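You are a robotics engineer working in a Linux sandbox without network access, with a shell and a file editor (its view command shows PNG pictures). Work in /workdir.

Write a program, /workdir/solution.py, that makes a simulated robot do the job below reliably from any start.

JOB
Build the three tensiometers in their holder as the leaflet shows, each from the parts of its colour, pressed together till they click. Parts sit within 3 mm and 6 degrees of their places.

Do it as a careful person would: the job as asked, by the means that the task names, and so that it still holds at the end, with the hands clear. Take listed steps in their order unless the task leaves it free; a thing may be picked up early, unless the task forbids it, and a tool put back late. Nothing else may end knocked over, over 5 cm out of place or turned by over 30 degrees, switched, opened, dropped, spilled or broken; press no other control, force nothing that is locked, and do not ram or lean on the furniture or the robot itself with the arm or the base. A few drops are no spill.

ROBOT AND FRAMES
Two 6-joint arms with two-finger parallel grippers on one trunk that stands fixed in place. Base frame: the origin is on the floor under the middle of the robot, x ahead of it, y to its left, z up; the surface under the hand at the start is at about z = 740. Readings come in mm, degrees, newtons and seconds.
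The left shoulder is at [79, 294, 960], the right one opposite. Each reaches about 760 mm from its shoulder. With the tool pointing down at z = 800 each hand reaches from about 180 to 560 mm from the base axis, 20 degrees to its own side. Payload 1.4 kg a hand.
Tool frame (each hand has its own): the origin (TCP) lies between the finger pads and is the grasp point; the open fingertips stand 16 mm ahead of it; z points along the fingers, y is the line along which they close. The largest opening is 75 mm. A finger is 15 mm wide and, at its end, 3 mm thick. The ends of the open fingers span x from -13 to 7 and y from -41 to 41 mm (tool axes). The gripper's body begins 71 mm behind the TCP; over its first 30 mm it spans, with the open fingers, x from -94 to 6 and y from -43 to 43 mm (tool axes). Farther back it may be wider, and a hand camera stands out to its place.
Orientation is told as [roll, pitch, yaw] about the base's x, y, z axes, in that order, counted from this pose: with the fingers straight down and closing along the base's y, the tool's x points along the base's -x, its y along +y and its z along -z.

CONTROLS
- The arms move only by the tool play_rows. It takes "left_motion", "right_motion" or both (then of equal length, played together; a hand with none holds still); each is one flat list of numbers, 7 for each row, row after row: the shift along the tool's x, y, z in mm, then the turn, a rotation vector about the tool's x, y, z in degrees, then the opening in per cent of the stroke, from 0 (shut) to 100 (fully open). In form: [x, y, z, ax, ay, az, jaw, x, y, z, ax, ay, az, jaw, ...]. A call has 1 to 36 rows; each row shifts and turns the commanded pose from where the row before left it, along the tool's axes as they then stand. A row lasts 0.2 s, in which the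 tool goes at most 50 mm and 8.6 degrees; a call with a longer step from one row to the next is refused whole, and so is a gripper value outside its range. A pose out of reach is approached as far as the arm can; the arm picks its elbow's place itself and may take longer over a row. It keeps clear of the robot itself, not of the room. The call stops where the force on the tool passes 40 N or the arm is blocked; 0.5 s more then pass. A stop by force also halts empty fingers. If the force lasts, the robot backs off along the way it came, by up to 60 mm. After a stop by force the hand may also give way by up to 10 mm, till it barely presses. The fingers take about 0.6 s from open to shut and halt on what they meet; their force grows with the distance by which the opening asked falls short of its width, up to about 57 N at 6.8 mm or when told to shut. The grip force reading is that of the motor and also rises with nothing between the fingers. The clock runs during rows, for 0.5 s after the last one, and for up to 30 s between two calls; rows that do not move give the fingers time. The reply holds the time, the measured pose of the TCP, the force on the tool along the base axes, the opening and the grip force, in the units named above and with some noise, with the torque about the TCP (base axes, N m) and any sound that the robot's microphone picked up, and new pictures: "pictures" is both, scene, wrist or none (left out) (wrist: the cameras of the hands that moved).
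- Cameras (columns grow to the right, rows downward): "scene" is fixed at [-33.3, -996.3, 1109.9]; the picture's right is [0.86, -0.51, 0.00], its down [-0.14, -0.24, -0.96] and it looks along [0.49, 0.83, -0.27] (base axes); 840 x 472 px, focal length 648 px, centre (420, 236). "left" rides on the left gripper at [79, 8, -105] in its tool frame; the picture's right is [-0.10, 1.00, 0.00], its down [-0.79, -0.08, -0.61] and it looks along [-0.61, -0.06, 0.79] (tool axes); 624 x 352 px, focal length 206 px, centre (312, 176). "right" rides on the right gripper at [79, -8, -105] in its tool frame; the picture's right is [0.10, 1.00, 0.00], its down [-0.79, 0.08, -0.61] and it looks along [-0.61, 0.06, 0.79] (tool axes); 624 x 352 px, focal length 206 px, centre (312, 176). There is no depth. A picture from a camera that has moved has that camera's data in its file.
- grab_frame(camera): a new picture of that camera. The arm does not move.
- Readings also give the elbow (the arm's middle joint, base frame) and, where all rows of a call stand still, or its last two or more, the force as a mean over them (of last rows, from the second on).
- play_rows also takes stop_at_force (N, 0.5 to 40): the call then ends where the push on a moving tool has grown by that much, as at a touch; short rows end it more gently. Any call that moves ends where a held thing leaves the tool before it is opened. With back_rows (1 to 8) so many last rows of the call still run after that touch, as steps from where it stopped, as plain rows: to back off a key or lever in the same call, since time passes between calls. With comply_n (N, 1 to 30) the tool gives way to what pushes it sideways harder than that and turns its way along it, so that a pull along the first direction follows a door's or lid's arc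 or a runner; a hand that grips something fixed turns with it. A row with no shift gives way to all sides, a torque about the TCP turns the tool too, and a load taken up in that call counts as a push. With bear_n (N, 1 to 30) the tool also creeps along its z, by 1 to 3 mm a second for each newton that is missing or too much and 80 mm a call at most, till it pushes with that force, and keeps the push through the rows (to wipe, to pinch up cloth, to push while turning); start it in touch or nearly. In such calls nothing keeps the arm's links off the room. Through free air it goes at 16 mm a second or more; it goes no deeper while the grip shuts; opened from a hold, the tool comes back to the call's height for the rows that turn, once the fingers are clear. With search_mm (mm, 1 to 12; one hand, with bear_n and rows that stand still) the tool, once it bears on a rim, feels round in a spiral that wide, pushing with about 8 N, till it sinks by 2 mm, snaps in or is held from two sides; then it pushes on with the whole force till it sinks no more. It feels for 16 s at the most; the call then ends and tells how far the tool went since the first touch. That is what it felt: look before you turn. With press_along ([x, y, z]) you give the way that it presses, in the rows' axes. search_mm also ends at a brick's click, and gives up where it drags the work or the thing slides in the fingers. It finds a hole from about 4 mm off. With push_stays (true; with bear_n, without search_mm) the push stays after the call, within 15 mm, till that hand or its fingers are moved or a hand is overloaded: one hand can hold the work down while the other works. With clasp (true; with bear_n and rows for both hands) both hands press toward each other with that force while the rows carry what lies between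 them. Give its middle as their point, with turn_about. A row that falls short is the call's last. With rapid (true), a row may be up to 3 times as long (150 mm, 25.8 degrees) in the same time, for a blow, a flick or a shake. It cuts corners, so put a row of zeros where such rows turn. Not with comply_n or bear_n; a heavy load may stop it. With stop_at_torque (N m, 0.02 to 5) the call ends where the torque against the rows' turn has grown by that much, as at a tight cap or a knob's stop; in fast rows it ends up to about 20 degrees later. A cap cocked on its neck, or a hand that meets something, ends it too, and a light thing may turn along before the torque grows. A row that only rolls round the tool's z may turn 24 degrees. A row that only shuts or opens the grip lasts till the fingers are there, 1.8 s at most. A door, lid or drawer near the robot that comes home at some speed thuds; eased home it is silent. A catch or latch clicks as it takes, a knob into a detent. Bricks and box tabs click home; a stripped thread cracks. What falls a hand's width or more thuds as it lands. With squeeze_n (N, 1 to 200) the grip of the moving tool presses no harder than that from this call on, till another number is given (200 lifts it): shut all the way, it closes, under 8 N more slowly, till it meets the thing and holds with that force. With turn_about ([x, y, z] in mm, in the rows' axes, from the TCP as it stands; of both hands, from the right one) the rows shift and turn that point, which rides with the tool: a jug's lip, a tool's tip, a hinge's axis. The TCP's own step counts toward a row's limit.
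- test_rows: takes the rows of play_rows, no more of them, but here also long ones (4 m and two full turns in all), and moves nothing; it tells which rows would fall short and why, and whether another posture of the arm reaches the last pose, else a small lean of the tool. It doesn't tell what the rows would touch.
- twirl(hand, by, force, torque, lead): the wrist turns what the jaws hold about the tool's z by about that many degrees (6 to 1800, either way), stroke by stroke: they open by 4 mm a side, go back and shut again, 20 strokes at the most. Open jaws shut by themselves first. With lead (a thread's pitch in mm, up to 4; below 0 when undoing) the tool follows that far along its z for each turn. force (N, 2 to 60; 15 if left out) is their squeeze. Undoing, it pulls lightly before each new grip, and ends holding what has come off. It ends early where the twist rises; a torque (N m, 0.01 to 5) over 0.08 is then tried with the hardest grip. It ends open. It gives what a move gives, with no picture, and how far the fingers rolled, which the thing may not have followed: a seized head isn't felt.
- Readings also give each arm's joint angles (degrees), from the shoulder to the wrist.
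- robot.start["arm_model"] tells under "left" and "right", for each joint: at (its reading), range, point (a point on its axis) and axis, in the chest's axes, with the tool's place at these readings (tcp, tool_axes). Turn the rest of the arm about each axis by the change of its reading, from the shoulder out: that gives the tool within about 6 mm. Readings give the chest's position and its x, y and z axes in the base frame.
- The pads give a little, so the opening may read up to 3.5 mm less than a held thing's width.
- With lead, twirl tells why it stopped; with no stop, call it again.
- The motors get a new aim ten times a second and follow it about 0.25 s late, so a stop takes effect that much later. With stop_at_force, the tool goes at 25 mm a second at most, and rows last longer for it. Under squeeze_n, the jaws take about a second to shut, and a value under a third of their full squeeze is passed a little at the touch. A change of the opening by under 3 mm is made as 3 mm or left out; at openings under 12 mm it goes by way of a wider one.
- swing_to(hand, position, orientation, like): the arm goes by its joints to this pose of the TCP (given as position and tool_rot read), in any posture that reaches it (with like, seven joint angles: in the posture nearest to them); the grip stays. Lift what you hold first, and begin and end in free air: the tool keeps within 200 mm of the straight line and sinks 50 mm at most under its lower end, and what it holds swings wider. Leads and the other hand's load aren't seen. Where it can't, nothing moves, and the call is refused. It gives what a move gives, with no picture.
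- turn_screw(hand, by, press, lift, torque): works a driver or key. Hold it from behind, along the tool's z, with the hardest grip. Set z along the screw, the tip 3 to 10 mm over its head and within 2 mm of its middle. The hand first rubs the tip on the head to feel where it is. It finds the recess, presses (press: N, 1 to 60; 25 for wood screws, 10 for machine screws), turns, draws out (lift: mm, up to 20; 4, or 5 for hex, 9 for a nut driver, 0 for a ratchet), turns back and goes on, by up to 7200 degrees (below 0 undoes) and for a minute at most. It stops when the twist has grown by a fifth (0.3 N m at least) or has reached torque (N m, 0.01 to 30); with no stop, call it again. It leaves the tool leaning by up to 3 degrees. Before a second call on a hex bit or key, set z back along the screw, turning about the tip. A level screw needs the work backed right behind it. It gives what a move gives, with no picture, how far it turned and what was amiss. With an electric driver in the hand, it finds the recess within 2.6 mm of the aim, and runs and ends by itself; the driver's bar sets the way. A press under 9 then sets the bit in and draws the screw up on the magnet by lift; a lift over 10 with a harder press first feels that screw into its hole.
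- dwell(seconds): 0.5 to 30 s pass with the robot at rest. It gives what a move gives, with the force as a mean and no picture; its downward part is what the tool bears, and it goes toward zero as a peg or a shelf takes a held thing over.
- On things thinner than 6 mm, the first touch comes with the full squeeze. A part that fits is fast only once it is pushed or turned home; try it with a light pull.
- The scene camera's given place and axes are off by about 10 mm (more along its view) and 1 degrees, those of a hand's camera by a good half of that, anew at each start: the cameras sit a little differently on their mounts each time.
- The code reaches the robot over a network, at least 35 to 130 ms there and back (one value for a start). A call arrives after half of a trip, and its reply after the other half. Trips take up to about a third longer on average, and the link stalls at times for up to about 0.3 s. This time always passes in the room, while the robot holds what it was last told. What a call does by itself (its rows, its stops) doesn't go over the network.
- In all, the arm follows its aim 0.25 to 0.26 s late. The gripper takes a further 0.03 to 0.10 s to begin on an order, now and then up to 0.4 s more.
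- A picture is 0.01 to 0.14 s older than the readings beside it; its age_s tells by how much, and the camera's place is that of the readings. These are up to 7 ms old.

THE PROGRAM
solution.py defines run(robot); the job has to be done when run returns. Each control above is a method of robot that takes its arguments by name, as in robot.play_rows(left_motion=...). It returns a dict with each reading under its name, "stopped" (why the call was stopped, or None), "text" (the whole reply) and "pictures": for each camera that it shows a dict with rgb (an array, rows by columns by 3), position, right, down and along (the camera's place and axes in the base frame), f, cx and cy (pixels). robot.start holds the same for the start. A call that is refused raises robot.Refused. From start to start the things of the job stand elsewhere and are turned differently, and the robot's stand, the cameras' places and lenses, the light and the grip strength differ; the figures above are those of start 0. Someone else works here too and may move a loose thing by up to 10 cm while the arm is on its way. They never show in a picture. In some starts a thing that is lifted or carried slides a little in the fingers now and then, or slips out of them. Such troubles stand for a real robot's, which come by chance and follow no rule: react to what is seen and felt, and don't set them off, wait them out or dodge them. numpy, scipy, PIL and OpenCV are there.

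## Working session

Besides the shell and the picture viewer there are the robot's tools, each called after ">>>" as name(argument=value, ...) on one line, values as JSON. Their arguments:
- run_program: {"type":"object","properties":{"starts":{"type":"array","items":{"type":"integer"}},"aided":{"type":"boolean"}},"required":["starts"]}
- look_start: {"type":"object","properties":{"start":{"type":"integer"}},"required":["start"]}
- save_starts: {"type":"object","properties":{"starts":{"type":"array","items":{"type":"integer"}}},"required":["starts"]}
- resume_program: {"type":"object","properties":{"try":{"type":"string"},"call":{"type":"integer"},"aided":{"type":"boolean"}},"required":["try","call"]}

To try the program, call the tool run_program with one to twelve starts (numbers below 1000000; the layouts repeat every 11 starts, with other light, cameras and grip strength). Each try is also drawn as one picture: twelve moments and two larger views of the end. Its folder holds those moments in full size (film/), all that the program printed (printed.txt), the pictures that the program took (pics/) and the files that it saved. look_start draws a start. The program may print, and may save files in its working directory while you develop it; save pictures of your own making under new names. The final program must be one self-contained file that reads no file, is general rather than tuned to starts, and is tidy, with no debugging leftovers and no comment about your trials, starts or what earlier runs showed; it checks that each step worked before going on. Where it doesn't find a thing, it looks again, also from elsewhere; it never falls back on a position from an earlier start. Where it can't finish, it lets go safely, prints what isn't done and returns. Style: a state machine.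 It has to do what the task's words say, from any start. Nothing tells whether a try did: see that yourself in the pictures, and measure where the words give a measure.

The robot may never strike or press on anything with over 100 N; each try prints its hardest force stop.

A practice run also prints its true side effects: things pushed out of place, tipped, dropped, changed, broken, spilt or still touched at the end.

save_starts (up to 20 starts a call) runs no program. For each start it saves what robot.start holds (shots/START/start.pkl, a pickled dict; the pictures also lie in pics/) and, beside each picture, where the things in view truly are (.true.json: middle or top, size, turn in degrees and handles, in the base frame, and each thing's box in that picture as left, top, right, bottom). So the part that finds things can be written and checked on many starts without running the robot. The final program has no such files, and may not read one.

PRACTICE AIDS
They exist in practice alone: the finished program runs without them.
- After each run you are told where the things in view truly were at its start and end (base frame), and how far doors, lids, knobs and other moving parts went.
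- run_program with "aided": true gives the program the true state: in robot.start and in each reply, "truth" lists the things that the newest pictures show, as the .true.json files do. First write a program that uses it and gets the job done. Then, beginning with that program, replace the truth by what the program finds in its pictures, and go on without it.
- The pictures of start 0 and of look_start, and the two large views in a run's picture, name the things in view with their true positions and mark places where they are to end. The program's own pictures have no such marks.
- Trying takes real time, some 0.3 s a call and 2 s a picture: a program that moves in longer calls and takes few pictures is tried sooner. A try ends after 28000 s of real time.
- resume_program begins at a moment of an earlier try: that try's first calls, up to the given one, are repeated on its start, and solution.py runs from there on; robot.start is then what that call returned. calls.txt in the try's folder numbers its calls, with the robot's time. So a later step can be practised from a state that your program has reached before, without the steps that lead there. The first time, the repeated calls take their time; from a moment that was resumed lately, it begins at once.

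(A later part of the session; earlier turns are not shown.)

>>> resume_program(try="016_start3", call=32)

```text
start 3: the program ran to its end; ended at 1268 s after 718 calls; force stops 0; side effects: tm collar1 on the floor; picture: runs/018_start3/film.png
truly, at the start (base frame, mm): ceramic cup middle [345.0, 353.0, 778.0], turned 119.0 degrees; drip collar middle [324.0, 111.0, 746.0], turned -93.0 degrees; ceramic cup middle [484.0, 236.0, 790.0], turned 36.0 degrees; drip collar middle [364.0, -73.0, 746.0], turned -48.0 degrees; ceramic cup middle [473.0, -153.0, 790.0], turned -166.0 degrees; drip collar middle [410.0, -274.0, 746.0], turned 68.0 degrees; shaft middle [423.0, -23.0, 751.0], turned 155.0 degrees; sight tube middle [314.0, -366.0, 753.0], turned -142.0 degrees; vacuum gauge middle [352.0, -170.0, 757.0], turned 142.0 degrees; shaft middle [536.0, 251.0, 807.0], turned -87.0 degrees; sight tube middle [302.0, -442.0, 753.0], turned -150.0 degrees; vacuum gauge middle [572.0, -344.0, 757.0], turned -161.0 degrees; shaft middle [531.0, 333.0, 827.0], turned -87.0 degrees; sight tube middle [593.0, -193.0, 753.0], turned 101.0 degrees; vacuum gauge middle [437.0, -406.0, 769.0], turned 143.0 degrees; cup rack middle [491.0, 249.0, 757.0], turned -87.0 degrees
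truly, at the end (base frame, mm): ceramic cup middle [515.0, -15.0, 790.0], turned 77.0 degrees; drip collar middle [515.0, -15.0, 842.0], turned -123.0 degrees; ceramic cup middle [515.0, -110.0, 790.0], turned 23.0 degrees; ceramic cup middle [515.0, -205.0, 790.0], turned -178.0 degrees; drip collar middle [515.0, -110.0, 842.0], turned 66.0 degrees; shaft middle [515.0, -15.0, 853.0], turned 156.0 degrees; sight tube middle [515.0, -15.0, 906.0], turned -151.0 degrees; vacuum gauge middle [515.0, -15.0, 942.0], turned 142.0 degrees; shaft middle [515.0, -110.0, 873.0], turned -130.0 degrees; sight tube middle [515.0, -110.0, 946.0], turned -160.0 degrees; vacuum gauge middle [515.0, -110.0, 982.0], turned -140.0 degrees; shaft middle [515.0, -205.0, 893.0], turned -148.0 degrees; sight tube middle [593.0, -193.0, 753.0], turned 101.0 degrees; vacuum gauge middle [437.0, -406.0, 769.0], turned 143.0 degrees; cup rack middle [491.0, 249.0, 757.0], turned -87.0 degrees; peg board middle [482.0, -445.0, 750.0], turned -86.0 degrees
ush 0.0 0N h 0.2 [-0.7 -0.4  0.  -0.   0.4  0.2] [-8. -5. -1.]  
   look 161 target [ 75 104] c [511.2 -12.8 842.7] t0.6
   check 56/70 [ 0.3 -0.   0.9] 2.1
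[703 1191s r1108] choose 
[703 1191s r1108] approach orange gauge at [ 569. -342.  758.] t1 right lean 30 h22 cost 1.2 open 62 -> STACK
   look 162 target [55 77] c [ 569.3 -341.4  757.6] t1.0
   look 163 target [48 85] c [ 569.6 -341.1  757.6] t1.3
[708 1201s r1114] grasp 
   look 164 load 0.79 d [ 0.  -0.8 -0.5  1.6] lean 32
[711 1205s r1119] carry w 46.8
[712 1208s r1122] line_up 
   look 165 target [115 127] c [ 511.3 -107.8  862.6] t0.3 load 0.68 d [ 0.1 -0.9 -0.5  1.8] lean 32
   look 166 target [121 144] c [ 511.  -107.8  862.6] t0.5 load 0.71 d [-0.  -0.9 -0.5  1.5] lean 31
[718 1215s r1130] enter 
      push 6.5 0N h 5.7 [-0.1 -0.7  0.  -0.2  0.6 -0.1] [-4. -2. -3.]  
      push 0.7 0N h 4.0 [ 4.   1.2 -0.1  0.3 -0.6 -0.1] [5. 3. 5.]  
      push 0.0 0N h 4.0 [ 4.   1.2 -0.1  0.3 -0.6 -0.1] [4. 2. 5.]  
      push 0.0 2N h 3.2 [ 2.4  0.3 -0.1  0.  -0.7 -0.1] [-3. -1.  3.]  
      push 0.0 4N h 2.5 [ 1.5 -0.4 -0.  -0.1 -0.6 -0.2] [2. 1. 9.]  
[723 1220s r1137] press 
      push 0.0 8N h 1.4 [-0.5 -0.4  0.   0.1  0.2  0.1] [ 4.  2. 11.]  
      push 0.0 12N h 0.2 [-1.2 -1.   0.   0.1  0.6  0. ] [-2. -1. 12.]  
      push 0.0 16N h -1.4 [-2.8 -1.4  0.1 -0.3  1.   0.1] [-3. -2. 13.]  
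      push 0.0 20N h -2.2 [-3.4 -1.8  0.1 -0.4  0.9  0.1] [-3. -1. 18.]  
      push 0.0 24N h -4.3 [-4.4 -2.9  0.1 -0.7  1.6  0.1] [-2. -1. 19.]  
      push 0.0 28N h -6.0 [-5.3 -3.1  0.1 -0.9  2.   0.1] [-1. -1. 21.]  
      push 0.0 32N h -8.3 [-7.7 -3.5  0.2 -1.   2.7  0.2] [ 1.  1. 23.] snap 
[730 1226s r1147] leave 
      push 0.0 0N h 1.5 [-2.6 -0.2  0.1 -0.1  0.9  0.2] [-5. -2.  0.]  
   look 167 target [ 88 106] c [ 510.8 -107.7  862.5] t1.0
   check 59/69 [-0.3  0.1  0.7] 2.2
[734 1233s r1156] choose 
[734 1233s r1156] inspect 
   look 168 target [ 83 129] c [512.6 -11.8 854.4] t2.0
   look 169 target [ 91 141] c [511.8 -13.5 854.4] t1.1
green [  3.1  -0.9 203.9]
   look 170 target [ 91 135] c [ 511.6 -107.8  874.5] t0.6
   look 171 target [ 91 121] c [ 512.3 -107.7  874.5] t0.9
orange [  2.9   0.4 244. ]
   look 172 target [49 61] c [ 512.1 -202.8  859.6] t0.2
   look 173 target [42 52] c [ 512.2 -201.9  859.6] t0.2
blue [  0.3   1.2 214.8]
[749 1264s r1176] finish 
not done: the blue tensiometer's collar
not done: the blue tensiometer's tube
not done: the blue tensiometer's gauge
END real 1178 calls 750
```

```bash
cd /workdir; grep -v -E '^      push|^   look' runs/018_start3/printed.txt | grep -v -E '\] (choose|grasp|leave|press|enter) *$' | cut -c1-175
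```

```text
[32 0s r1] approach green cup at [339. 353. 778.] t0 left lean 38 h49 cost 0.4 open 38 -> STACK
[42 79s r15] carry w 23.2
[43 83s r19] line_up 
   check 51/54 [ 0.1 -0.1 -0.3] 0.8
[68 110s r50] approach orange cup at [478. 237. 790.] t0 right lean 52 h50 cost 0.3 open 38 -> STACK
[77 128s r66] carry w 22.8
[78 132s r70] line_up 
   check 39/40 [ 0.5  0.5 -0.4] 0.3
[91 147s r90] approach blue cup at [ 470. -152.  790.] t0 right lean 52 h50 cost 0.3 open 38 -> STACK
[99 160s r102] carry w 22.9
[100 162s r104] line_up 
   check 50/58 [ 1.6  0.1 -0.9] 0.3
[112 175s r121] approach green shaft at [418. -21. 751.] t94 right lean 90 h44 cost 3.4 open 34 -> STACK
[120 189s r132] carry w 18.7
[121 194s r138] line_up 
   check 91/99 [-1.   0.7  1. ] 0.4
[140 215s r163] approach orange shaft at [530. 253. 807.] t0 left lean 38 h57 cost 1.6 open 34 -> STACK
[149 232s r176] carry w 19.0
[150 236s r179] line_up 
   check 75/89 [0.  0.2 0.4] 0.4
[172 261s r211] approach blue shaft at [525. 334. 827.] t0 left lean 60 h122 cost 2.2 open 34 -> STACK
[182 276s r223] carry w 18.9
[183 281s r228] line_up 
   check 82/92 [0.2 0.2 0. ] 0.3
[201 301s r253] approach drip collar at [319. 113. 746.] t0 right lean 38 h13 cost 0.4 open 56 -> STACK
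[211 322s r270] carry w 38.8
[212 325s r273] line_up 
[228 342s r291] line_up 
[239 354s r306] line_up 
[257 373s r327] line_up 
   check 65/67 [-0.2 -0.  -1.7] 2.2
[274 392s r347] approach drip collar at [360. -72. 746.] t0 left lean 45 h13 cost 0.4 open 56 -> STACK
setback: the fingers did not meet the drip collar as expected
[283 412s r359] recover 
[286 416s r362] search ['drip collar']
[289 424s r368] approach drip collar at [375. -86. 746.] t0 left lean 45 h13 cost 0.4 open 56 -> STACK
setback: stopped in row 3 (left hand): the held thing left the tool; the commanded pose is now the measured one
[297 441s r378] recover 
[301 446s r382] search ['drip collar']
[301 446s r383] approach drip collar at [376. -88. 746.] t0 right lean 38 h13 cost 0.4 open 56 -> STACK
[310 465s r397] carry w 38.5
[311 468s r400] line_up 
[325 484s r418] line_up 
[338 497s r434] line_up 
[352 512s r451] line_up 
[366 527s r467] put_back 
[367 528s r469] carry w 41.1
[368 532s r473] set_down 
[374 540s r481] approach drip collar at [337. -59. 745.] t0 left lean 45 h13 cost 0.4 open 56 -> STACK
setback: stopped in row 3 (left hand): the held thing left the tool; the commanded pose is now the measured one
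[382 556s r493] recover 
[386 562s r497] search ['drip collar']
[386 562s r498] approach drip collar at [336. -60. 746.] t0 right lean 38 h13 cost 0.4 open 56 -> STACK
[395 580s r512] carry w 38.6
[396 584s r516] line_up 
[413 602s r538] line_up 
[425 614s r554] line_up 
[437 627s r570] line_up 
[454 645s r591] put_back 
[455 646s r594] carry w 40.3
[456 650s r597] set_down 
[462 658s r606] approach drip collar at [336. -61. 745.] t0 left lean 45 h13 cost 0.4 open 56 -> STACK
[471 676s r619] carry w 38.3
[472 679s r623] line_up 
setback: stopped in row 2 (left hand): the held thing left the tool; the commanded pose is now the measured one
[483 692s r637] recover 
   HEARD thud
   HEARD thud, thud
[487 697s r644] search ['drip collar']
[535 854s r790] search ['drip collar']
[586 1019s r934] approach drip collar at [ 407. -273.  745.] t0 left lean 45 h13 cost 0.5 open 56 -> STACK
[597 1040s r949] carry w 38.8
[598 1043s r952] line_up 
   check 60/65 [ 0.4 -0.8 -0.9] 0.4
[616 1064s r974] abandon 
[616 1064s r975] approach green tube at [ 311. -365.  752.] t90 right lean 60 h39 cost 3.9 open 33 -> STACK
[626 1082s r988] carry w 25.1
[627 1090s r996] line_up 
   check 77/92 [1.1 0.6 1.8] 1.2
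[647 1112s r1023] approach orange tube at [ 300. -442.  752.] t89 right lean 60 h39 cost 3.9 open 40 -> STACK
[655 1128s r1035] carry w 25.3
[656 1135s r1042] line_up 
   check 68/87 [1.4 0.7 1.2] 1.7
[676 1157s r1068] approach green gauge at [ 349. -169.  758.] t1 right lean 30 h22 cost 1.3 open 62 -> STACK
[685 1169s r1079] carry w 46.4
[686 1172s r1083] line_up 
   check 56/70 [ 0.3 -0.   0.9] 2.1
[703 1191s r1108] approach orange gauge at [ 569. -342.  758.] t1 right lean 30 h22 cost 1.2 open 62 -> STACK
[711 1205s r1119] carry w 46.8
[712 1208s r1122] line_up 
   check 59/69 [-0.3  0.1  0.7] 2.2
[734 1233s r1156] inspect 
green [  3.1  -0.9 203.9]
orange [  2.9   0.4 244. ]
blue [  0.3   1.2 214.8]
[749 1264s r1176] finish 
not done: the blue tensiometer's collar
not done: the blue tensiometer's tube
not done: the blue tensiometer's gauge
END real 1178 calls 750
```

```bash
cd /workdir && ls && wc -l src/* && cat src/h_job.py
```

```text
build.py
dev
pics
runs
shots
solution.py
src
start0
v
      0 src/__pycache__
    237 src/a_geometry.py
    321 src/b_bodies.py
    371 src/c_vision.py
    188 src/d_arm.py
    225 src/e_finding.py
    177 src/f_world.py
    335 src/g_plan.py
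    389 src/h_job.py
   2243 totalwc: src/__pycache__: Is a directory
```

```bash
cd /workdir && cat src/a_geometry.py src/b_bodies.py src/d_arm.py
```

```text
"""Builds three tensiometers in their holder, in the order of the leaflet.

The hand cameras first calibrate both arms against the holder and map the bench. Each part is
then picked (with a regrasp on the bench where its pose asks for one), measured in the fingers,
lined up with its seat by eye, pressed home and checked. Units are mm, degrees and newtons.
"""
import itertools
from collections import namedtuple

import cv2
import numpy as np
from scipy.sparse.csgraph import dijkstra
from scipy.spatial.transform import Rotation

TABLE = 740.0
UP = np.array([0.0, 0.0, 1.0])
DOWN = np.diag([-1.0, 1.0, -1.0])
SIDE = {"left": 1.0, "right": -1.0}


# ---------------------------------------------------------------- geometry

def norm(v):
    return np.linalg.norm(v, axis=-1)


def unit(v):
    v = np.asarray(v, float)
    return v / (norm(v)[..., None] + 1e-12)


def ramp(x, low, high):
    return np.clip((x - low) / (high - low), 0.0, 1.0)


def rotation(vector):
    return Rotation.from_rotvec(np.asarray(vector, float), degrees=True).as_matrix()


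def rotvec(R):
    return Rotation.from_matrix(R).as_rotvec(degrees=True)


def about(axis, angle):
    """Rotation matrices about a coordinate axis, for one angle or an array of them."""
    a = np.radians(angle)
    i, j = (axis + 1) % 3, (axis + 2) % 3
    R = np.zeros(np.shape(a) + (3, 3))
    R[..., axis, axis] = 1.0
    R[..., i, i] = R[..., j, j] = np.cos(a)
    R[..., j, i] = np.sin(a)
    R[..., i, j] = -R[..., j, i]
    return R


def pose(position, R=np.eye(3)):
    position = np.asarray(position, float)
    T = np.zeros(np.broadcast_shapes(position.shape[:-1], R.shape[:-2]) + (4, 4))
    T[..., :3, :3], T[..., :3, 3], T[..., 3, 3] = R, position, 1.0
    return T


def inverse(T):
    R = np.swapaxes(T[..., :3, :3], -1, -2)
    return pose(-(R @ T[..., :3, 3:])[..., 0], R)


def carry(T, points):
    """Points given in the frame T (or in each of several), expressed in the outer frame."""
    return np.asarray(points, float) @ np.swapaxes(T[..., :3, :3], -1, -2) + (
        T[..., None, :3, 3] if T.ndim > 2 else T[:3, 3])


def shifted(T, shift):
    return pose(T[..., :3, 3] + shift, T[..., :3, :3])


def nudged(T, step, centre):
    """T turned by step[3:] about a centre and shifted by step[:3]."""
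    R = rotation(step[3:])
    return pose(centre + R @ (T[:3, 3] - centre) + step[:3], R @ T[:3, :3])


def difference(A, B):
    return np.concatenate([A[..., :3, 3] - B[..., :3, 3],
                           rotvec(A[..., :3, :3] @ np.swapaxes(B[..., :3, :3], -1, -2))], -1)


def along(origin, axis):
    """A frame at the origin with its z along the axis and its y level."""
    z = unit(axis)
    y = unit(np.cross(UP, z)) if abs(z[2]) < 0.999 else unit(np.cross(z, [1.0, 0.0, 0.0]))
    return pose(origin, np.c_[np.cross(y, z), y, z])


def angle(a, b):
    return float(np.degrees(np.arctan2(norm(np.cross(a, b)), np.dot(a, b))))


def turn_onto(a, b):
    return unit(np.cross(a, b)) * angle(a, b)


def heading(yaw):
    return np.array([np.cos(np.radians(yaw)), np.sin(np.radians(yaw)), 0.0])


def bearing(v):
    return float(np.degrees(np.arctan2(v[1], v[0])))


def tool_pose(position, yaw, tilt):
    """The tool pointing down, leant forward by tilt and then turned by yaw."""
    return pose(position, about(2, yaw) @ about(1, -np.asarray(tilt, float)) @ DOWN)


def grid(*axes):
    return np.stack(np.meshgrid(*axes, indexing="ij"), -1).reshape(-1, len(axes)).astype(float)


def between(A, B, step, turn):
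    """Poses on the straight way from A (left out) to B."""
    d = difference(B, A)
    n = int(max(1, np.ceil(norm(d[:3]) / step), np.ceil(norm(d[3:]) / turn)))
    t = np.arange(1, n + 1)[:, None] / n
    return pose(A[:3, 3] + t * d[:3], rotation(t * d[3:]) @ A[:3, :3])


# ---------------------------------------------------------------- arm kinematics

JOINT_LOW = np.array([-145.0, -88.0, 16.0, -88.0, -84.0, -118.0])
JOINT_HIGH = np.array([145.0, 118.0, 175.0, 88.0, 84.0, 118.0])
JOINT_MIDDLE = np.array([0.0, 25.0, 90.0, 45.0, 0.0, 0.0])
SHOULDER, UPPER_ARM, FOREARM, WRIST = 20.0, 264.0, np.array([245.0, 0.0, 60.0]), 74.0
HAND = np.array([44.0, 0.0, 166.3])


def links(q):
    """Shoulder, elbow, wrist frame and tool frame for joint angles q, from the arm's root."""
    swing = about(2, q[..., 0])
    shoulder = swing[..., 0] * SHOULDER
    elbow = shoulder + (swing @ about(1, q[..., 1]))[..., 2] * UPPER_ARM
    wrist = elbow + swing @ about(1, q[..., 1] + q[..., 2] - 90) @ FOREARM
    R = swing @ about(1, q[..., 1] + q[..., 2] + q[..., 3] - 180)
    tool = R @ about(0, q[..., 4]) @ DOWN @ about(2, q[..., 5])
    return shoulder, elbow, pose(wrist, R), pose(wrist - WRIST * R[..., 2] + tool @ HAND, tool)


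def joint_angles(T):
    """Inverse of links(); NaN where the pose is out of reach."""
    R = T[..., :3, :3]
    w = T[..., :3, 3] - R @ HAND
    swing = np.degrees(np.arctan2(w[..., 1], w[..., 0]))
    R = about(2, -swing) @ R
    yaw = np.degrees(np.arcsin(np.clip(R[..., 1, 2], -1, 1)))
    pitch = np.arctan2(-R[..., 0, 2], -R[..., 2, 2])
    r = norm(w[..., :2]) + WRIST * np.sin(pitch) - SHOULDER
    z = w[..., 2] + WRIST * np.cos(pitch)
    fore = norm(FOREARM)
    c = (r * r + z * z - UPPER_ARM ** 2 - fore ** 2) / (2 * UPPER_ARM * fore)
    bend = np.where(np.abs(c) <= 1, np.arccos(np.clip(c, -1, 1)), np.nan)
    lift = np.degrees(np.arctan2(r, z) - np.arctan2(fore * np.sin(bend), UPPER_ARM + fore * np.cos(bend)))
    elbow = np.degrees(bend + np.arctan2(FOREARM[2], FOREARM[0]))
    pitch = np.degrees(pitch)
    M = DOWN @ about(0, -yaw) @ about(1, -pitch) @ R
    roll = np.degrees(np.arctan2(M[..., 1, 0], M[..., 0, 0]))
    return np.stack([swing, lift, elbow, (pitch - lift - elbow) % 360 - 180, yaw, roll], -1)


def joint_room(q):
    """Degrees to the nearest joint limit; negative where out of reach."""
    return np.nan_to_num(np.minimum(q - JOINT_LOW, JOINT_HIGH - q).min(-1), nan=-99.0)


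class ArmModel:
    """Maps read joint angles to the true pose of the hand and of its camera.

    Its values are: joint offsets, joint gains, gravity sag, root pose and camera mount."""

    SPREAD = np.r_[0.8, 1.5, 1.5, 2.0, 2.0, 2.0, [0.35] * 6, [0.6] * 4,
                   3.0, 3.0, 3.0, 0.9, 0.9, 0.3, 2.7, 2.7, 6.5, 0.45, 0.45, 0.45]
    PLAY = np.array([0.09, 0.05, 0.05, 0.07, 0.09, 0.11])
    MOUNT = slice(22, 28)

    def __init__(self, hand):
        s = SIDE[hand]
        self.hand = hand
        self.root = np.array([60.0, 300.0 * s, 960.0])
        self.values = np.zeros(len(self.SPREAD))
        z = unit([-0.6092, -0.0597 * s, 0.7908])
        x = unit(np.cross([-0.787, -0.077 * s, -0.6121], z))
        self.given_mount = pose([79.2, 7.75 * s, -105.1], np.c_[x, np.cross(z, x), z])

    def move(self, step):
        self.values = self.values + step

    @staticmethod
    def joint_error(q, v):
        a = np.radians(q)
        pitch = a[..., 1] + a[..., 2] + a[..., 3] - np.pi
        hand = -np.sin(pitch) * (0.55 + 0.45 * np.cos(a[..., 4]))
        fore = np.sin(a[..., 1] + a[..., 2] - 0.24) + 0.35 * hand
        load = np.stack([0.65 * np.sin(a[..., 1]) + 0.45 * fore - 0.7, fore - 1, hand,
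                         np.sin(a[..., 4]) * np.cos(pitch)], -1)
        error = v[..., :6] + v[..., 6:12] * (q - JOINT_MIDDLE) / 100
        error[..., 1:5] += v[..., 12:16] * load
        return error

    def base(self, v):
        return pose(self.root + v[..., 16:19], rotation(v[..., 19:22]))

    def mount(self, v=None):
        v = self.values if v is None else v
        return self.given_mount @ pose(v[..., 22:25], rotation(v[..., 25:28]))

    def frames(self, q, v=None):
        v = self.values if v is None else v
        shoulder, elbow, wrist, tool = links(q + self.joint_error(q, v))
        B = self.base(v)
        return B @ pose(shoulder), B @ pose(elbow), B @ wrist, B @ tool

    def tool(self, q):
        return self.frames(q)[3]

    def solve(self, T):
        true = joint_angles(inverse(self.base(self.values)) @ T)
        return true - self.joint_error(true - self.joint_error(true, self.values), self.values)

    def as_read(self, q):
        return shifted(links(q)[3], self.root)

    def from_read(self, T):
        return joint_angles(shifted(T, -self.root))

    def camera(self, view, v, play):
        q = self.from_read(view.given @ inverse(self.given_mount))
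        return self.frames(q + play, v)[3] @ self.mount(v)
from a_geometry import *  #DEV


# ---------------------------------------------------------------- models of the things

NOTHING, GREEN, ORANGE, BLUE, BLACK, WHITE, GLASS, HOLE, DARK, WOOD, PAPER, OTHER = range(12)
COLOURS = {GREEN: "green", ORANGE: "orange", BLUE: "blue"}
STEPS = ("cup", "shaft", "collar", "tube", "gauge")
PUSH_FITS = ("shaft", "tube", "gauge")
SHAFT_LENGTH = {GREEN: 70.0, ORANGE: 110.0, BLUE: 150.0}
SPIGOT, SOCKET_RADIUS, COLLAR_BORE = 11.0, 6.2, 11.0
BOARD = 12.0
CORNERS = grid([-1, 1], [-1, 1], [-1, 1])
RESTING_TILTS = {"cup": (0, 88), "shaft": (0, 93), "collar": (0, 90), "tube": (0, 90), "gauge": (0, 58, 90, 180)}


def profile(kind, c):
    """A part as a row of cylinders from its lower end: (from, to, radius, surface)."""
    if kind == "cup":
        return [(0, 38, 10.8, WHITE), (38, 65.3, 11.95, c), (65.3, 76, 5.5, WHITE)]
    if kind == "shaft":
        n = SHAFT_LENGTH[c]
        return [(0, 17.5, 12.9, c), (17.5, n - 10.8, 9.85, c), (n - 10.8, n, 5.5, WHITE)]
    if kind == "tube":
        return [(0, 16, 12.85, c), (16, 36, 10.6, GLASS), (36, 45.5, 12.85, c), (45.5, 56, 5.5, WHITE)]
    if kind == "gauge":
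        return [(0, 17.3, 12.85, c), (17.3, 32.3, 23.8, c), (32.3, 34, 23.5, WHITE)]
    return [(0, 11.2, 20.9, BLACK)]


def seat_height(kind, colour):
    """How far a part's lower end stands above that of the cup in a finished tensiometer."""
    shaft = profile("cup", colour)[-1][0]
    tube = shaft + profile("shaft", colour)[-1][0]
    return {"cup": 0.0, "shaft": shaft, "collar": shaft + 19.0, "tube": tube,
            "gauge": tube + profile("tube", colour)[-1][0]}[kind]


def joined(sections, kind, colour):
    """The profile of a stack with one more part in its place."""
    new = np.array(profile(kind, colour), float) + np.array([1, 1, 0, 0]) * seat_height(kind, colour)
    low, high = new[0, 0], new[-1, 1]
    return [*((a, min(b, low), r, s) for a, b, r, s in sections if a < low - 0.1), *new,
            *((max(a, high), b, r, s) for a, b, r, s in sections if b > high)]


class Box:
    """A solid for sight lines and clearance."""

    def __init__(self, T, low, high, surface=OTHER):
        low, high = np.array(low, float), np.array(high, float)
        self.T, self.half, self.surface = T @ pose((low + high) / 2), (high - low) / 2, surface
        self.extent = np.abs(self.T[:3, :3]) @ self.half

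    def distance(self, points):
        d = np.abs((points - self.T[:3, 3]) @ self.T[:3, :3]) - self.half
        return norm(np.maximum(d, 0)) + np.minimum(d.max(-1), 0)

    def cast(self, eye, rays):
        o, d = (eye - self.T[:3, 3]) @ self.T[:3, :3], rays @ self.T[:3, :3]
        d = np.where(np.abs(d) < 1e-9, 1e-9, d)
        a, b = (-self.half - o) / d, (self.half - o) / d
        near, far = np.minimum(a, b).max(1), np.maximum(a, b).min(1)
        hit = (near < far) & (near > 0)
        return np.where(hit, near, np.inf), np.where(hit, self.surface, NOTHING)


class Cylinder:
    """A solid for clearance, along the z of its frame."""

    def __init__(self, T, low, high, radius):
        self.T, self.half, self.radius = T @ pose([0, 0, (low + high) / 2]), (high - low) / 2, radius
        axis = self.T[:3, 2]
        self.extent = np.abs(axis) * self.half + radius * np.sqrt(np.maximum(1 - axis ** 2, 0))

    def distance(self, points):
        p = (points - self.T[:3, 3]) @ self.T[:3, :3]
        a, b = norm(p[:, :2]) - self.radius, np.abs(p[:, 2]) - self.half
        return np.hypot(np.maximum(a, 0), np.maximum(b, 0)) + np.minimum(np.maximum(a, b), 0)


def cast_all(things, eye, rays):
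    """Depth and surface of the first thing that each ray meets."""
    depth, surface = np.full(len(rays), np.inf), np.zeros(len(rays), int)
    for thing in things:
        t, s = thing.cast(eye, rays)
        nearer = t < depth
        depth[nearer], surface[nearer] = t[nearer], s[nearer]
    return depth, surface


def line_samples(a, b, step, surface):
    """Points, directions and surfaces along a straight edge."""
    a, b = np.array(a, float), np.array(b, float)
    n = int(np.clip(norm(b - a) / step, 2, 24))
    t = (np.arange(n)[:, None] + 0.5) / n
    return a + t * (b - a), np.tile(unit(b - a), (n, 1)), np.full(n, surface)


def circle_samples(centre, radius, step, surface):
    n = int(np.clip(2 * np.pi * radius / step, 12, 56))
    a = np.arange(n) * 2 * np.pi / n
    c, s = np.cos(a), np.sin(a)
    return centre + radius * np.c_[c, s, 0 * a], np.c_[-s, c, 0 * a], np.full(n, surface)


def loop_samples(corners, step, surface):
    return [line_samples(corners[i - 1], corners[i], step, surface) for i in range(len(corners))]


def box_samples(low, high, step, surface):
    corners = [(low[0], low[1]), (high[0], low[1]), (high[0], high[1]), (low[0], high[1])]
    return (loop_samples([(*c, low[2]) for c in corners], step, surface)
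            + loop_samples([(*c, high[2]) for c in corners], step, surface)
            + [line_samples((*c, low[2]), (*c, high[2]), step, surface) for c in corners])


class Body:
    """A rigid thing with a pose that the cameras can refine."""

    middle = np.zeros(3)
    size = 0.0

    def __init__(self, T):
        self.T = T

    @property
    def centre(self):
        return carry(self.T, self.middle)

    @property
    def axis(self):
        return self.T[:3, 2]

    def move(self, step):
        self.T = nudged(self.T, step, self.centre)

    def cast(self, eye, rays):
        return cast_all(self.solids(), eye, rays)

    def outline(self):
        """Points whose hull holds the body."""
        return np.vstack([carry(box.T, CORNERS * box.half) for box in self.solids()])


class Part(Body):
    """One of the round parts; its frame is at the lower end, z toward the upper end."""

    def __init__(self, kind, colour, T=np.eye(4), sections=None):
        super().__init__(T)
        self.kind, self.colour = kind, colour
        self.sections = np.array(profile(kind, colour) if sections is None else sections, float)
        self.length, self.radius = self.sections[-1, 1], self.sections[:, 2].max()
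        self.middle = np.array([0.0, 0.0, self.length / 2])
        self.size = float(np.hypot(self.length / 2, self.radius))
        self.bore = {"collar": COLLAR_BORE, "cup": 0.0}.get(kind, SOCKET_RADIUS)

    def __str__(self):
        return f"{COLOURS.get(self.colour, 'drip')} {self.kind}"

    def at(self, T):
        return Part(self.kind, self.colour, T, self.sections)

    def resting(self, place, tilt, yaw):
        """The same part with its middle over a place and its lowest point at that height."""
< truncated lines 403-438 >
..., high)
        near = np.maximum(enter, closest[:, None] - half)
        hit = (inside > 0) & (near < np.minimum(leave, closest[:, None] + half)) & (near > 0)
        near = np.where(hit, near, np.inf)
        k = near.argmin(1)
        depth = near[np.arange(len(d)), k]
        surface = np.where(np.isfinite(depth), self.sections[k, 3], NOTHING).astype(int)
        if self.bore:
            half = np.sqrt(np.maximum(self.bore ** 2 - miss, 0) / a)
            in_bore = (depth == enter[:, 0]) & (np.abs(enter[:, 0] - closest) < half)
            if self.kind == "collar":
                through = in_bore & (closest + half > leave[:, 0])
                depth = np.where(through, np.inf, np.where(in_bore, closest + half, depth))
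                surface[through] = NOTHING
            else:
                surface[in_bore & (d[:, 2] > 0)] = OTHER
        return depth, surface

    def edges(self, eye, step):
        """Where the part's painted surface may end, seen from an eye in the part's frame."""
        away, toward = norm(eye[:2]), np.arctan2(eye[1], eye[0])
        found = []
        for k, (low, high, radius, surface) in enumerate(self.sections):
            if surface == self.colour and away > 1.05 * radius:
                for a in toward + np.arccos(radius / away) * np.array([1, -1]):
                    side = radius * np.array([np.cos(a), np.sin(a), 0])
                    found.append(line_samples(side + (low + 0.6) * UP, side + (high - 0.6) * UP, step, self.colour))
            for z, other in ((low, k - 1), (high, k + 1)):
                if surface == self.colour or (0 <= other < len(self.sections) and self.sections[other, 2] > radius):
                    found.append(circle_samples(z * UP, radius, step, self.colour))
                if self.kind == "collar":
                    found.append(circle_samples(z * UP, self.bore, step, self.colour))
        return found


class Holder(Body):
    """The holder; its frame is on the bench under the middle hole, x away from the colour marks."""

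    middle = np.array([0.0, 0.0, 25.0])
    size = 165.0
    TOP, HOLE_RADIUS, FLOOR = 44.0, 11.5, 12.0
    SLOT = {GREEN: 95.0, ORANGE: 0.0, BLUE: -95.0}
    BLOCK = ((-25.0, -135.0, BOARD), (25.0, 135.0, TOP))
    PLATE_MARK, FACE_MARK, MARK_HALF = (-42.0, -28.0), (16.0, 39.0), 22.0
    MARK = np.array([-29.0, 0.0, 21.0])

    def solids(self):
        return [Box(self.T, *self.BLOCK, DARK), Box(self.T, (-45, -140, 0), (30, 140, BOARD)),
                Box(self.T, (-16, -163, 0), (10, 163, 8))]

    def seat(self, colour):
        return self.T @ pose([0.0, self.SLOT[colour], self.FLOOR])

    def cast(self, eye, rays):
        depth, surface = super().cast(eye, rays)
        x, y, z = carry(inverse(self.T), eye + np.minimum(depth, 1e5)[:, None] * rays).T
        on_plate = (np.abs(z - BOARD) < 0.01) & (x > self.PLATE_MARK[0]) & (x < self.PLATE_MARK[1])
        on_face = (np.abs(x - self.BLOCK[0][0]) < 0.01) & (z > self.FACE_MARK[0]) & (z < self.FACE_MARK[1])
        for colour, slot in self.SLOT.items():
            surface[(on_plate | on_face) & (np.abs(y - slot) < self.MARK_HALF)] = colour
            surface[(np.abs(z - self.TOP) < 0.01) & (np.hypot(x, y - slot) < self.HOLE_RADIUS)] = HOLE
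        return depth, surface

    def edges(self, eye, step):
        found = box_samples(*self.BLOCK, 2 * step, DARK)
        (x0, x1), (z0, z1), face = self.PLATE_MARK, self.FACE_MARK, self.BLOCK[0][0]
        for colour, slot in self.SLOT.items():
            a, b = slot - self.MARK_HALF, slot + self.MARK_HALF
            found += loop_samples([(x0, a, BOARD), (x1, a, BOARD), (x1, b, BOARD), (x0, b, BOARD)], 2 * step, colour)
            found += loop_samples([(face, a, z0), (face, a, z1), (face, b, z1), (face, b, z0)], 2 * step, colour)
            found.append(circle_samples(np.array([0, slot, self.TOP]), self.HOLE_RADIUS, 1.5 * step, HOLE))
        return found


class Rack(Body):
    """A wooden board with pegs; the cup rack also has a block with holes along its front."""

    middle = np.array([0.0, 0.0, 8.0])
    size = 136.0
    PLATE, BLOCK = ((-69.0, -114.5, 0.0), (69.0, 114.5, BOARD)), ((-69.0, -114.5, BOARD), (-23.0, 114.5, 34.0))

    def __init__(self, T, with_block):
        super().__init__(T)
        self.boxes = [self.PLATE, self.BLOCK][:1 + with_block]
        self.pegs = grid([44.5] if with_block else [-44.5, 44.5], [-82, 0, 82], [BOARD])

    def solids(self):
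        return ([Box(self.T, *box, WOOD) for box in self.boxes]
                + [Box(self.T @ pose(peg), (-4.5, -4.5, 0), (4.5, 4.5, 9), WOOD) for peg in self.pegs])

    def edges(self, eye, step):
        return [edge for box in self.boxes for edge in box_samples(*box, 3 * step, WOOD)]


class Leaflet(Body):
    """The leaflet on its stand; its frame is at the middle of the sheet's lower edge."""

    middle = np.array([70.0, 0.0, 130.0])
    size = 265.0
    SHEET, HALF, HEIGHT = pose([0.0, 0.0, 2.0], about(1, 28.0)), 210.0, 297.0

    def solids(self):
        return [Box(self.T @ self.SHEET, (0, -self.HALF, 0), (3, self.HALF, self.HEIGHT), PAPER),
                Box(self.T, (3, -self.HALF, 0), (180, self.HALF, 1.5)), Box(self.T, (90, -150, 0), (170, 150, 150))]

    def edges(self, eye, step):
        corners = [(0, -self.HALF, 0), (0, self.HALF, 0), (0, self.HALF, self.HEIGHT), (0, -self.HALF, self.HEIGHT)]
        return loop_samples(carry(self.SHEET, corners), 3 * step, PAPER)


FINGER_TIP = [(7, 0.15, 16), (-6.4, 0, 16), (7, 2.7, 16), (-6.4, 2.7, 16),
              (7, 0, -10.7), (-28.3, 0.9, -10.7), (7, 7.4, -10.7), (-28.3, 7.4, -10.7)]
FINGER_ROOT = FINGER_TIP[4:] + [(-55, 1.9, -43), (7.4, 22.1, -47.1), (9, 26.5, -57), (9, 26.5, -64),
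                                (9, 0, -64), (-55, 26, -64), (-55, 2, -64)]
FINGER_EDGES = [((-11, 0.2, 10.4), (-37.3, 1.3, -21.6), -1), ((7, 3.4, 12), (7, 6.7, -6.7), 1),
                ((7, 8.6, -13.6), (7.4, 20.9, -44.2), 1), ((7, 0.9, 16), (7, 2.0, 16), 0)]
PALM = [(x, y, z) for x, z in ((9, -69), (9, -95), (-66, -66), (-66, -130)) for y in (-44, 44)]


def finger_points(points, side, opening):
    return (np.array(points, float) + [0, opening / 2, 0]) * [1, side, 1]
from c_vision import *  #DEV


# ---------------------------------------------------------------- the arms

FULL_OPEN = 75.0
STIFFNESS = np.radians([400.0, 400.0, 400.0, 13.0, 13.0, 13.0])


def finger_spheres():
    """Spheres (x, y, z, radius) that cover a shut finger, with a margin that grows from its tip."""
    rows = []
    for z, far, thickness, radius in ((15, -6.4, 3, 2), (9, -12, 4.2, 2.2), (1, -19, 5.8, 2.5), (-10, -28, 7.4, 3),
                                      (-22, -38, 12, 4), (-33, -53, 16.5, 5), (-47, -92, 22, 6), (-58, -92, 26, 7)):
        inset = radius / 2
        for x in np.linspace(far + inset, 7 - inset, int((7 - far) / (3.2 * radius)) + 2):
            rows += [(x, y, z, radius) for y in (inset, thickness - inset)]
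    return np.array(rows, float)


def palm_spheres(mount):
    """Spheres that cover the gripper's body and its camera."""
    camera = carry(mount, np.vstack([grid([-8, 8], [-8, 8], [-25, -9]), [0, 0, -17]]))
    rows = [(*p, 8.0) for p in camera] + [(x, camera[-1, 1], -124, 10) for x in np.arange(-5, 80, 12)]
    rows += [(*p, 19) for p in grid([-82, -56, -30, -4], [-32, 0, 32], [-78])]
    rows += [(-82, y, -104, 20) for y in (-15, 15)] + [(-44, 0, z, 36) for z in (-105, -130, -155, -178)]
    return np.array(rows, float)


FINGER_SPHERES = finger_spheres()


class Arm:
    """One arm: its readings, its calibration and the space that it takes up."""

    def __init__(self, hand):
        self.hand, self.side, self.model = hand, SIDE[hand], ArmModel(hand)
        self.palm = palm_spheres(self.model.given_mount)
        self.park = np.array([12 * self.side - 12, -5, 100, 78, 0, 0])
        self.jaw, self.play, self.light = FULL_OPEN, np.zeros(6), None
        self.load = self.taken = self.load_agreement = None
        self.read = self.q = self.opening = self.force = None

    def note(self, reply):
        R = Rotation.from_euler("xyz", reply[self.hand + "_tool_rot"], degrees=True).as_matrix()
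        self.read = pose(reply[self.hand + "_position"], R @ DOWN)
        self.q = self.model.from_read(self.read)
        self.opening = float(reply[self.hand + "_width"])
        self.force = np.array(reply.get(self.hand + "_mean force") or reply[self.hand + "_contact_force"], float)

    @property
    def tool(self):
        return self.model.tool(self.q + self.play)

    def solve(self, T):
        return self.model.solve(T) - self.play

    def held(self):
        """The part in the fingers, at its place in the room."""
        return self.load and self.load.at(self.tool @ self.load.T)

    def hand_spheres(self, opening, load=None):
        fingers = [(FINGER_SPHERES + [0, opening / 2, 0, 0]) * [1, side, 1, 1] for side in (1, -1)]
        skin = carry(load.T, load.skin()) if load else np.zeros((0, 3))
        return np.vstack([*fingers, self.palm, np.c_[skin, np.full(len(skin), 0.5)]])

    def link_spheres(self, q):
        """Centres and radii of spheres over the links, for each row of joint angles; and the tool's poses."""
        shoulder, elbow, wrist, tool = self.model.frames(np.atleast_2d(q))
        a, b, c = shoulder[:, None, :3, 3], elbow[:, None, :3, 3], wrist[:, None, :3, 3]
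        t = np.linspace(0, 1, 6)[:, None]
        motors = carry(wrist, [(0, 0, -38), (0, 0, -74), (52, 0, -74), (76, 0, -74)])
        centres = np.concatenate([a + t * (b - a), b + t[1:] * (c - b), motors], 1)
        return centres, np.r_[[62.0] * 6, 66, 62, 58, 54, 52, 46, 44, 38, 40], tool

    def spheres(self, q, opening, load=None):
        centres, radii, tool = self.link_spheres(q)
        hand = self.hand_spheres(opening, load)
        return np.concatenate([carry(tool, hand[:, :3]), centres[:, 3:]], 1), np.r_[hand[:, 3], radii[3:]]

    def bulk(self, q):
        """A few large spheres that cover the whole arm."""
        centres, radii, tool = self.link_spheres(q)
        hand = np.array([(-44, 0, -130, 52), (-70, 0, -70, 72), (-15, 0, -62, 72), (-10, 0, -10, 54),
                         (30, 0, -124, 26), (82, 0, -118, 32)], float)
        return np.vstack([centres[0], carry(tool[0], hand[:, :3])]), np.r_[radii, hand[:, 3]]

    def pressing(self, q, force):
        """The joint angles to ask for so that the soft arm, held at q, presses straight down."""
        lever = (links(q[..., None, :] + 1e-3 * np.eye(6))[3][..., 2, 3] - links(q)[3][..., 2, 3][..., None]) / 1e-3
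        return q - np.degrees(lever) / 1000 * force / STIFFNESS


class Drive:
    """Turns joint paths into rows and keeps both arms' readings up to date."""

    STEP, TURN, MOST_ROWS = 42.0, 7.5, 36

    def __init__(self, robot):
        self.robot = robot
        self.arms = [Arm(hand) for hand in SIDE]
        self.note(robot.start)

    def other(self, arm):
        return self.arms[arm is self.arms[0]]

    def note(self, reply):
        for arm in self.arms:
            arm.note(reply)

    def rows(self, arm, path, start):
        rows = []
        for goal in arm.model.as_read(np.reshape(path, (-1, 6))) if len(path) else ():
            for T in between(start, goal, self.STEP, self.TURN):
                step, start = inverse(start) @ T, T
                rows.append([*step[:3, 3], *rotvec(step[:3, :3])])
        return rows

    def play(self, arm, path=(), still=0, start=None, **options):
        """Follows a path of joint angles from the present pose, or from a commanded one; gives the last reply."""
        rows = self.rows(arm, path, arm.read if start is None else start) + [[0.0] * 6] * still
        motion = np.c_[rows, np.full(len(rows), 100 * arm.jaw / FULL_OPEN)]
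        for first in range(0, len(motion), self.MOST_ROWS):
            chunk = {arm.hand + "_motion": motion[first:first + self.MOST_ROWS].ravel().tolist()}
            reply = self.robot.play_rows(**chunk, **options)
            self.note(reply)
            if reply["stopped"]:
                break
        return reply

    def travel(self, arm, corners):
        """Goes through corners that are joined by straight lines in joint space."""
        path, q = [], arm.q
        for corner in corners:
            n = 1
            while n < 200:
                steps = q + np.arange(n + 1)[:, None] / n * (corner - q)
                T = links(steps)[3]
                d = difference(T[1:], T[:-1])
                if norm(d[:, :3]).max() < 0.8 * self.STEP and norm(d[:, 3:]).max() < 0.9 * self.TURN:
                    break
                n += 1
            path, q = path + list(steps[1:]), corner
        arm.play = np.zeros(6)
        return self.play(arm, path, still=1)

    def slide(self, arm, goal, step=12.0, still=1, **options):
        """Takes the tool straight to a pose; gives the reply, or None where that is out of reach."""
        path = arm.solve(between(arm.tool, goal, step, 3.0))
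        return self.play(arm, path, still, **options) if joint_room(path).min() > -2 else None

    def grip(self, arm, opening, squeeze=200.0):
        arm.jaw = float(np.clip(opening, 0.0, FULL_OPEN))
        return self.play(arm, still=2, squeeze_n=squeeze)

    def picture(self, arm):
        return self.play(arm, still=2, pictures="wrist")["pictures"][arm.hand]


class Pusher:
    """Moves a held part along its seat's axis while the soft arm presses with a chosen, purely vertical force."""

    def __init__(self, drive, arm, seated):
        self.drive, self.arm, self.seated = drive, arm, seated
        self.axis = (seated @ arm.load.T)[:3, 2]
        self.commanded, self.level, self.force, self.clicked = arm.read, self.height, 0.0, False

    @property
    def height(self):
        """How far the part is above its seat."""
        end = self.arm.load.point(0)
        return float((carry(self.arm.tool, end) - carry(self.seated, end)) @ self.axis)

    def go(self, level, force):
        n = int(max(1, abs(level - self.level) / 4, abs(force - self.force) / 4))
        levels, forces = np.linspace((self.level, self.force), (level, force), n + 1)[1:].T
        path = self.arm.pressing(self.arm.solve(shifted(self.seated, levels[:, None] * self.axis)), forces[:, None])
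        reply = self.drive.play(self.arm, path, still=1, start=self.commanded)
        self.commanded, self.level, self.force = self.arm.model.as_read(path[-1]), level, force
        self.clicked |= "snap" in str(reply.get("heard"))
        if reply["stopped"]:
            self.commanded, self.force = self.arm.read, 0.0
        print(f"      push {level:.1f} {force:.0f}N h {self.height:.1f}", difference(self.arm.tool, shifted(self.seated, self.height * self.axis)), self.arm.force.round(), reply.get("heard") or "", reply["stopped"] or "")  #DEV
        return reply

    def ease(self):
        if self.force > 0:
            self.go(self.level, 0.0)
```

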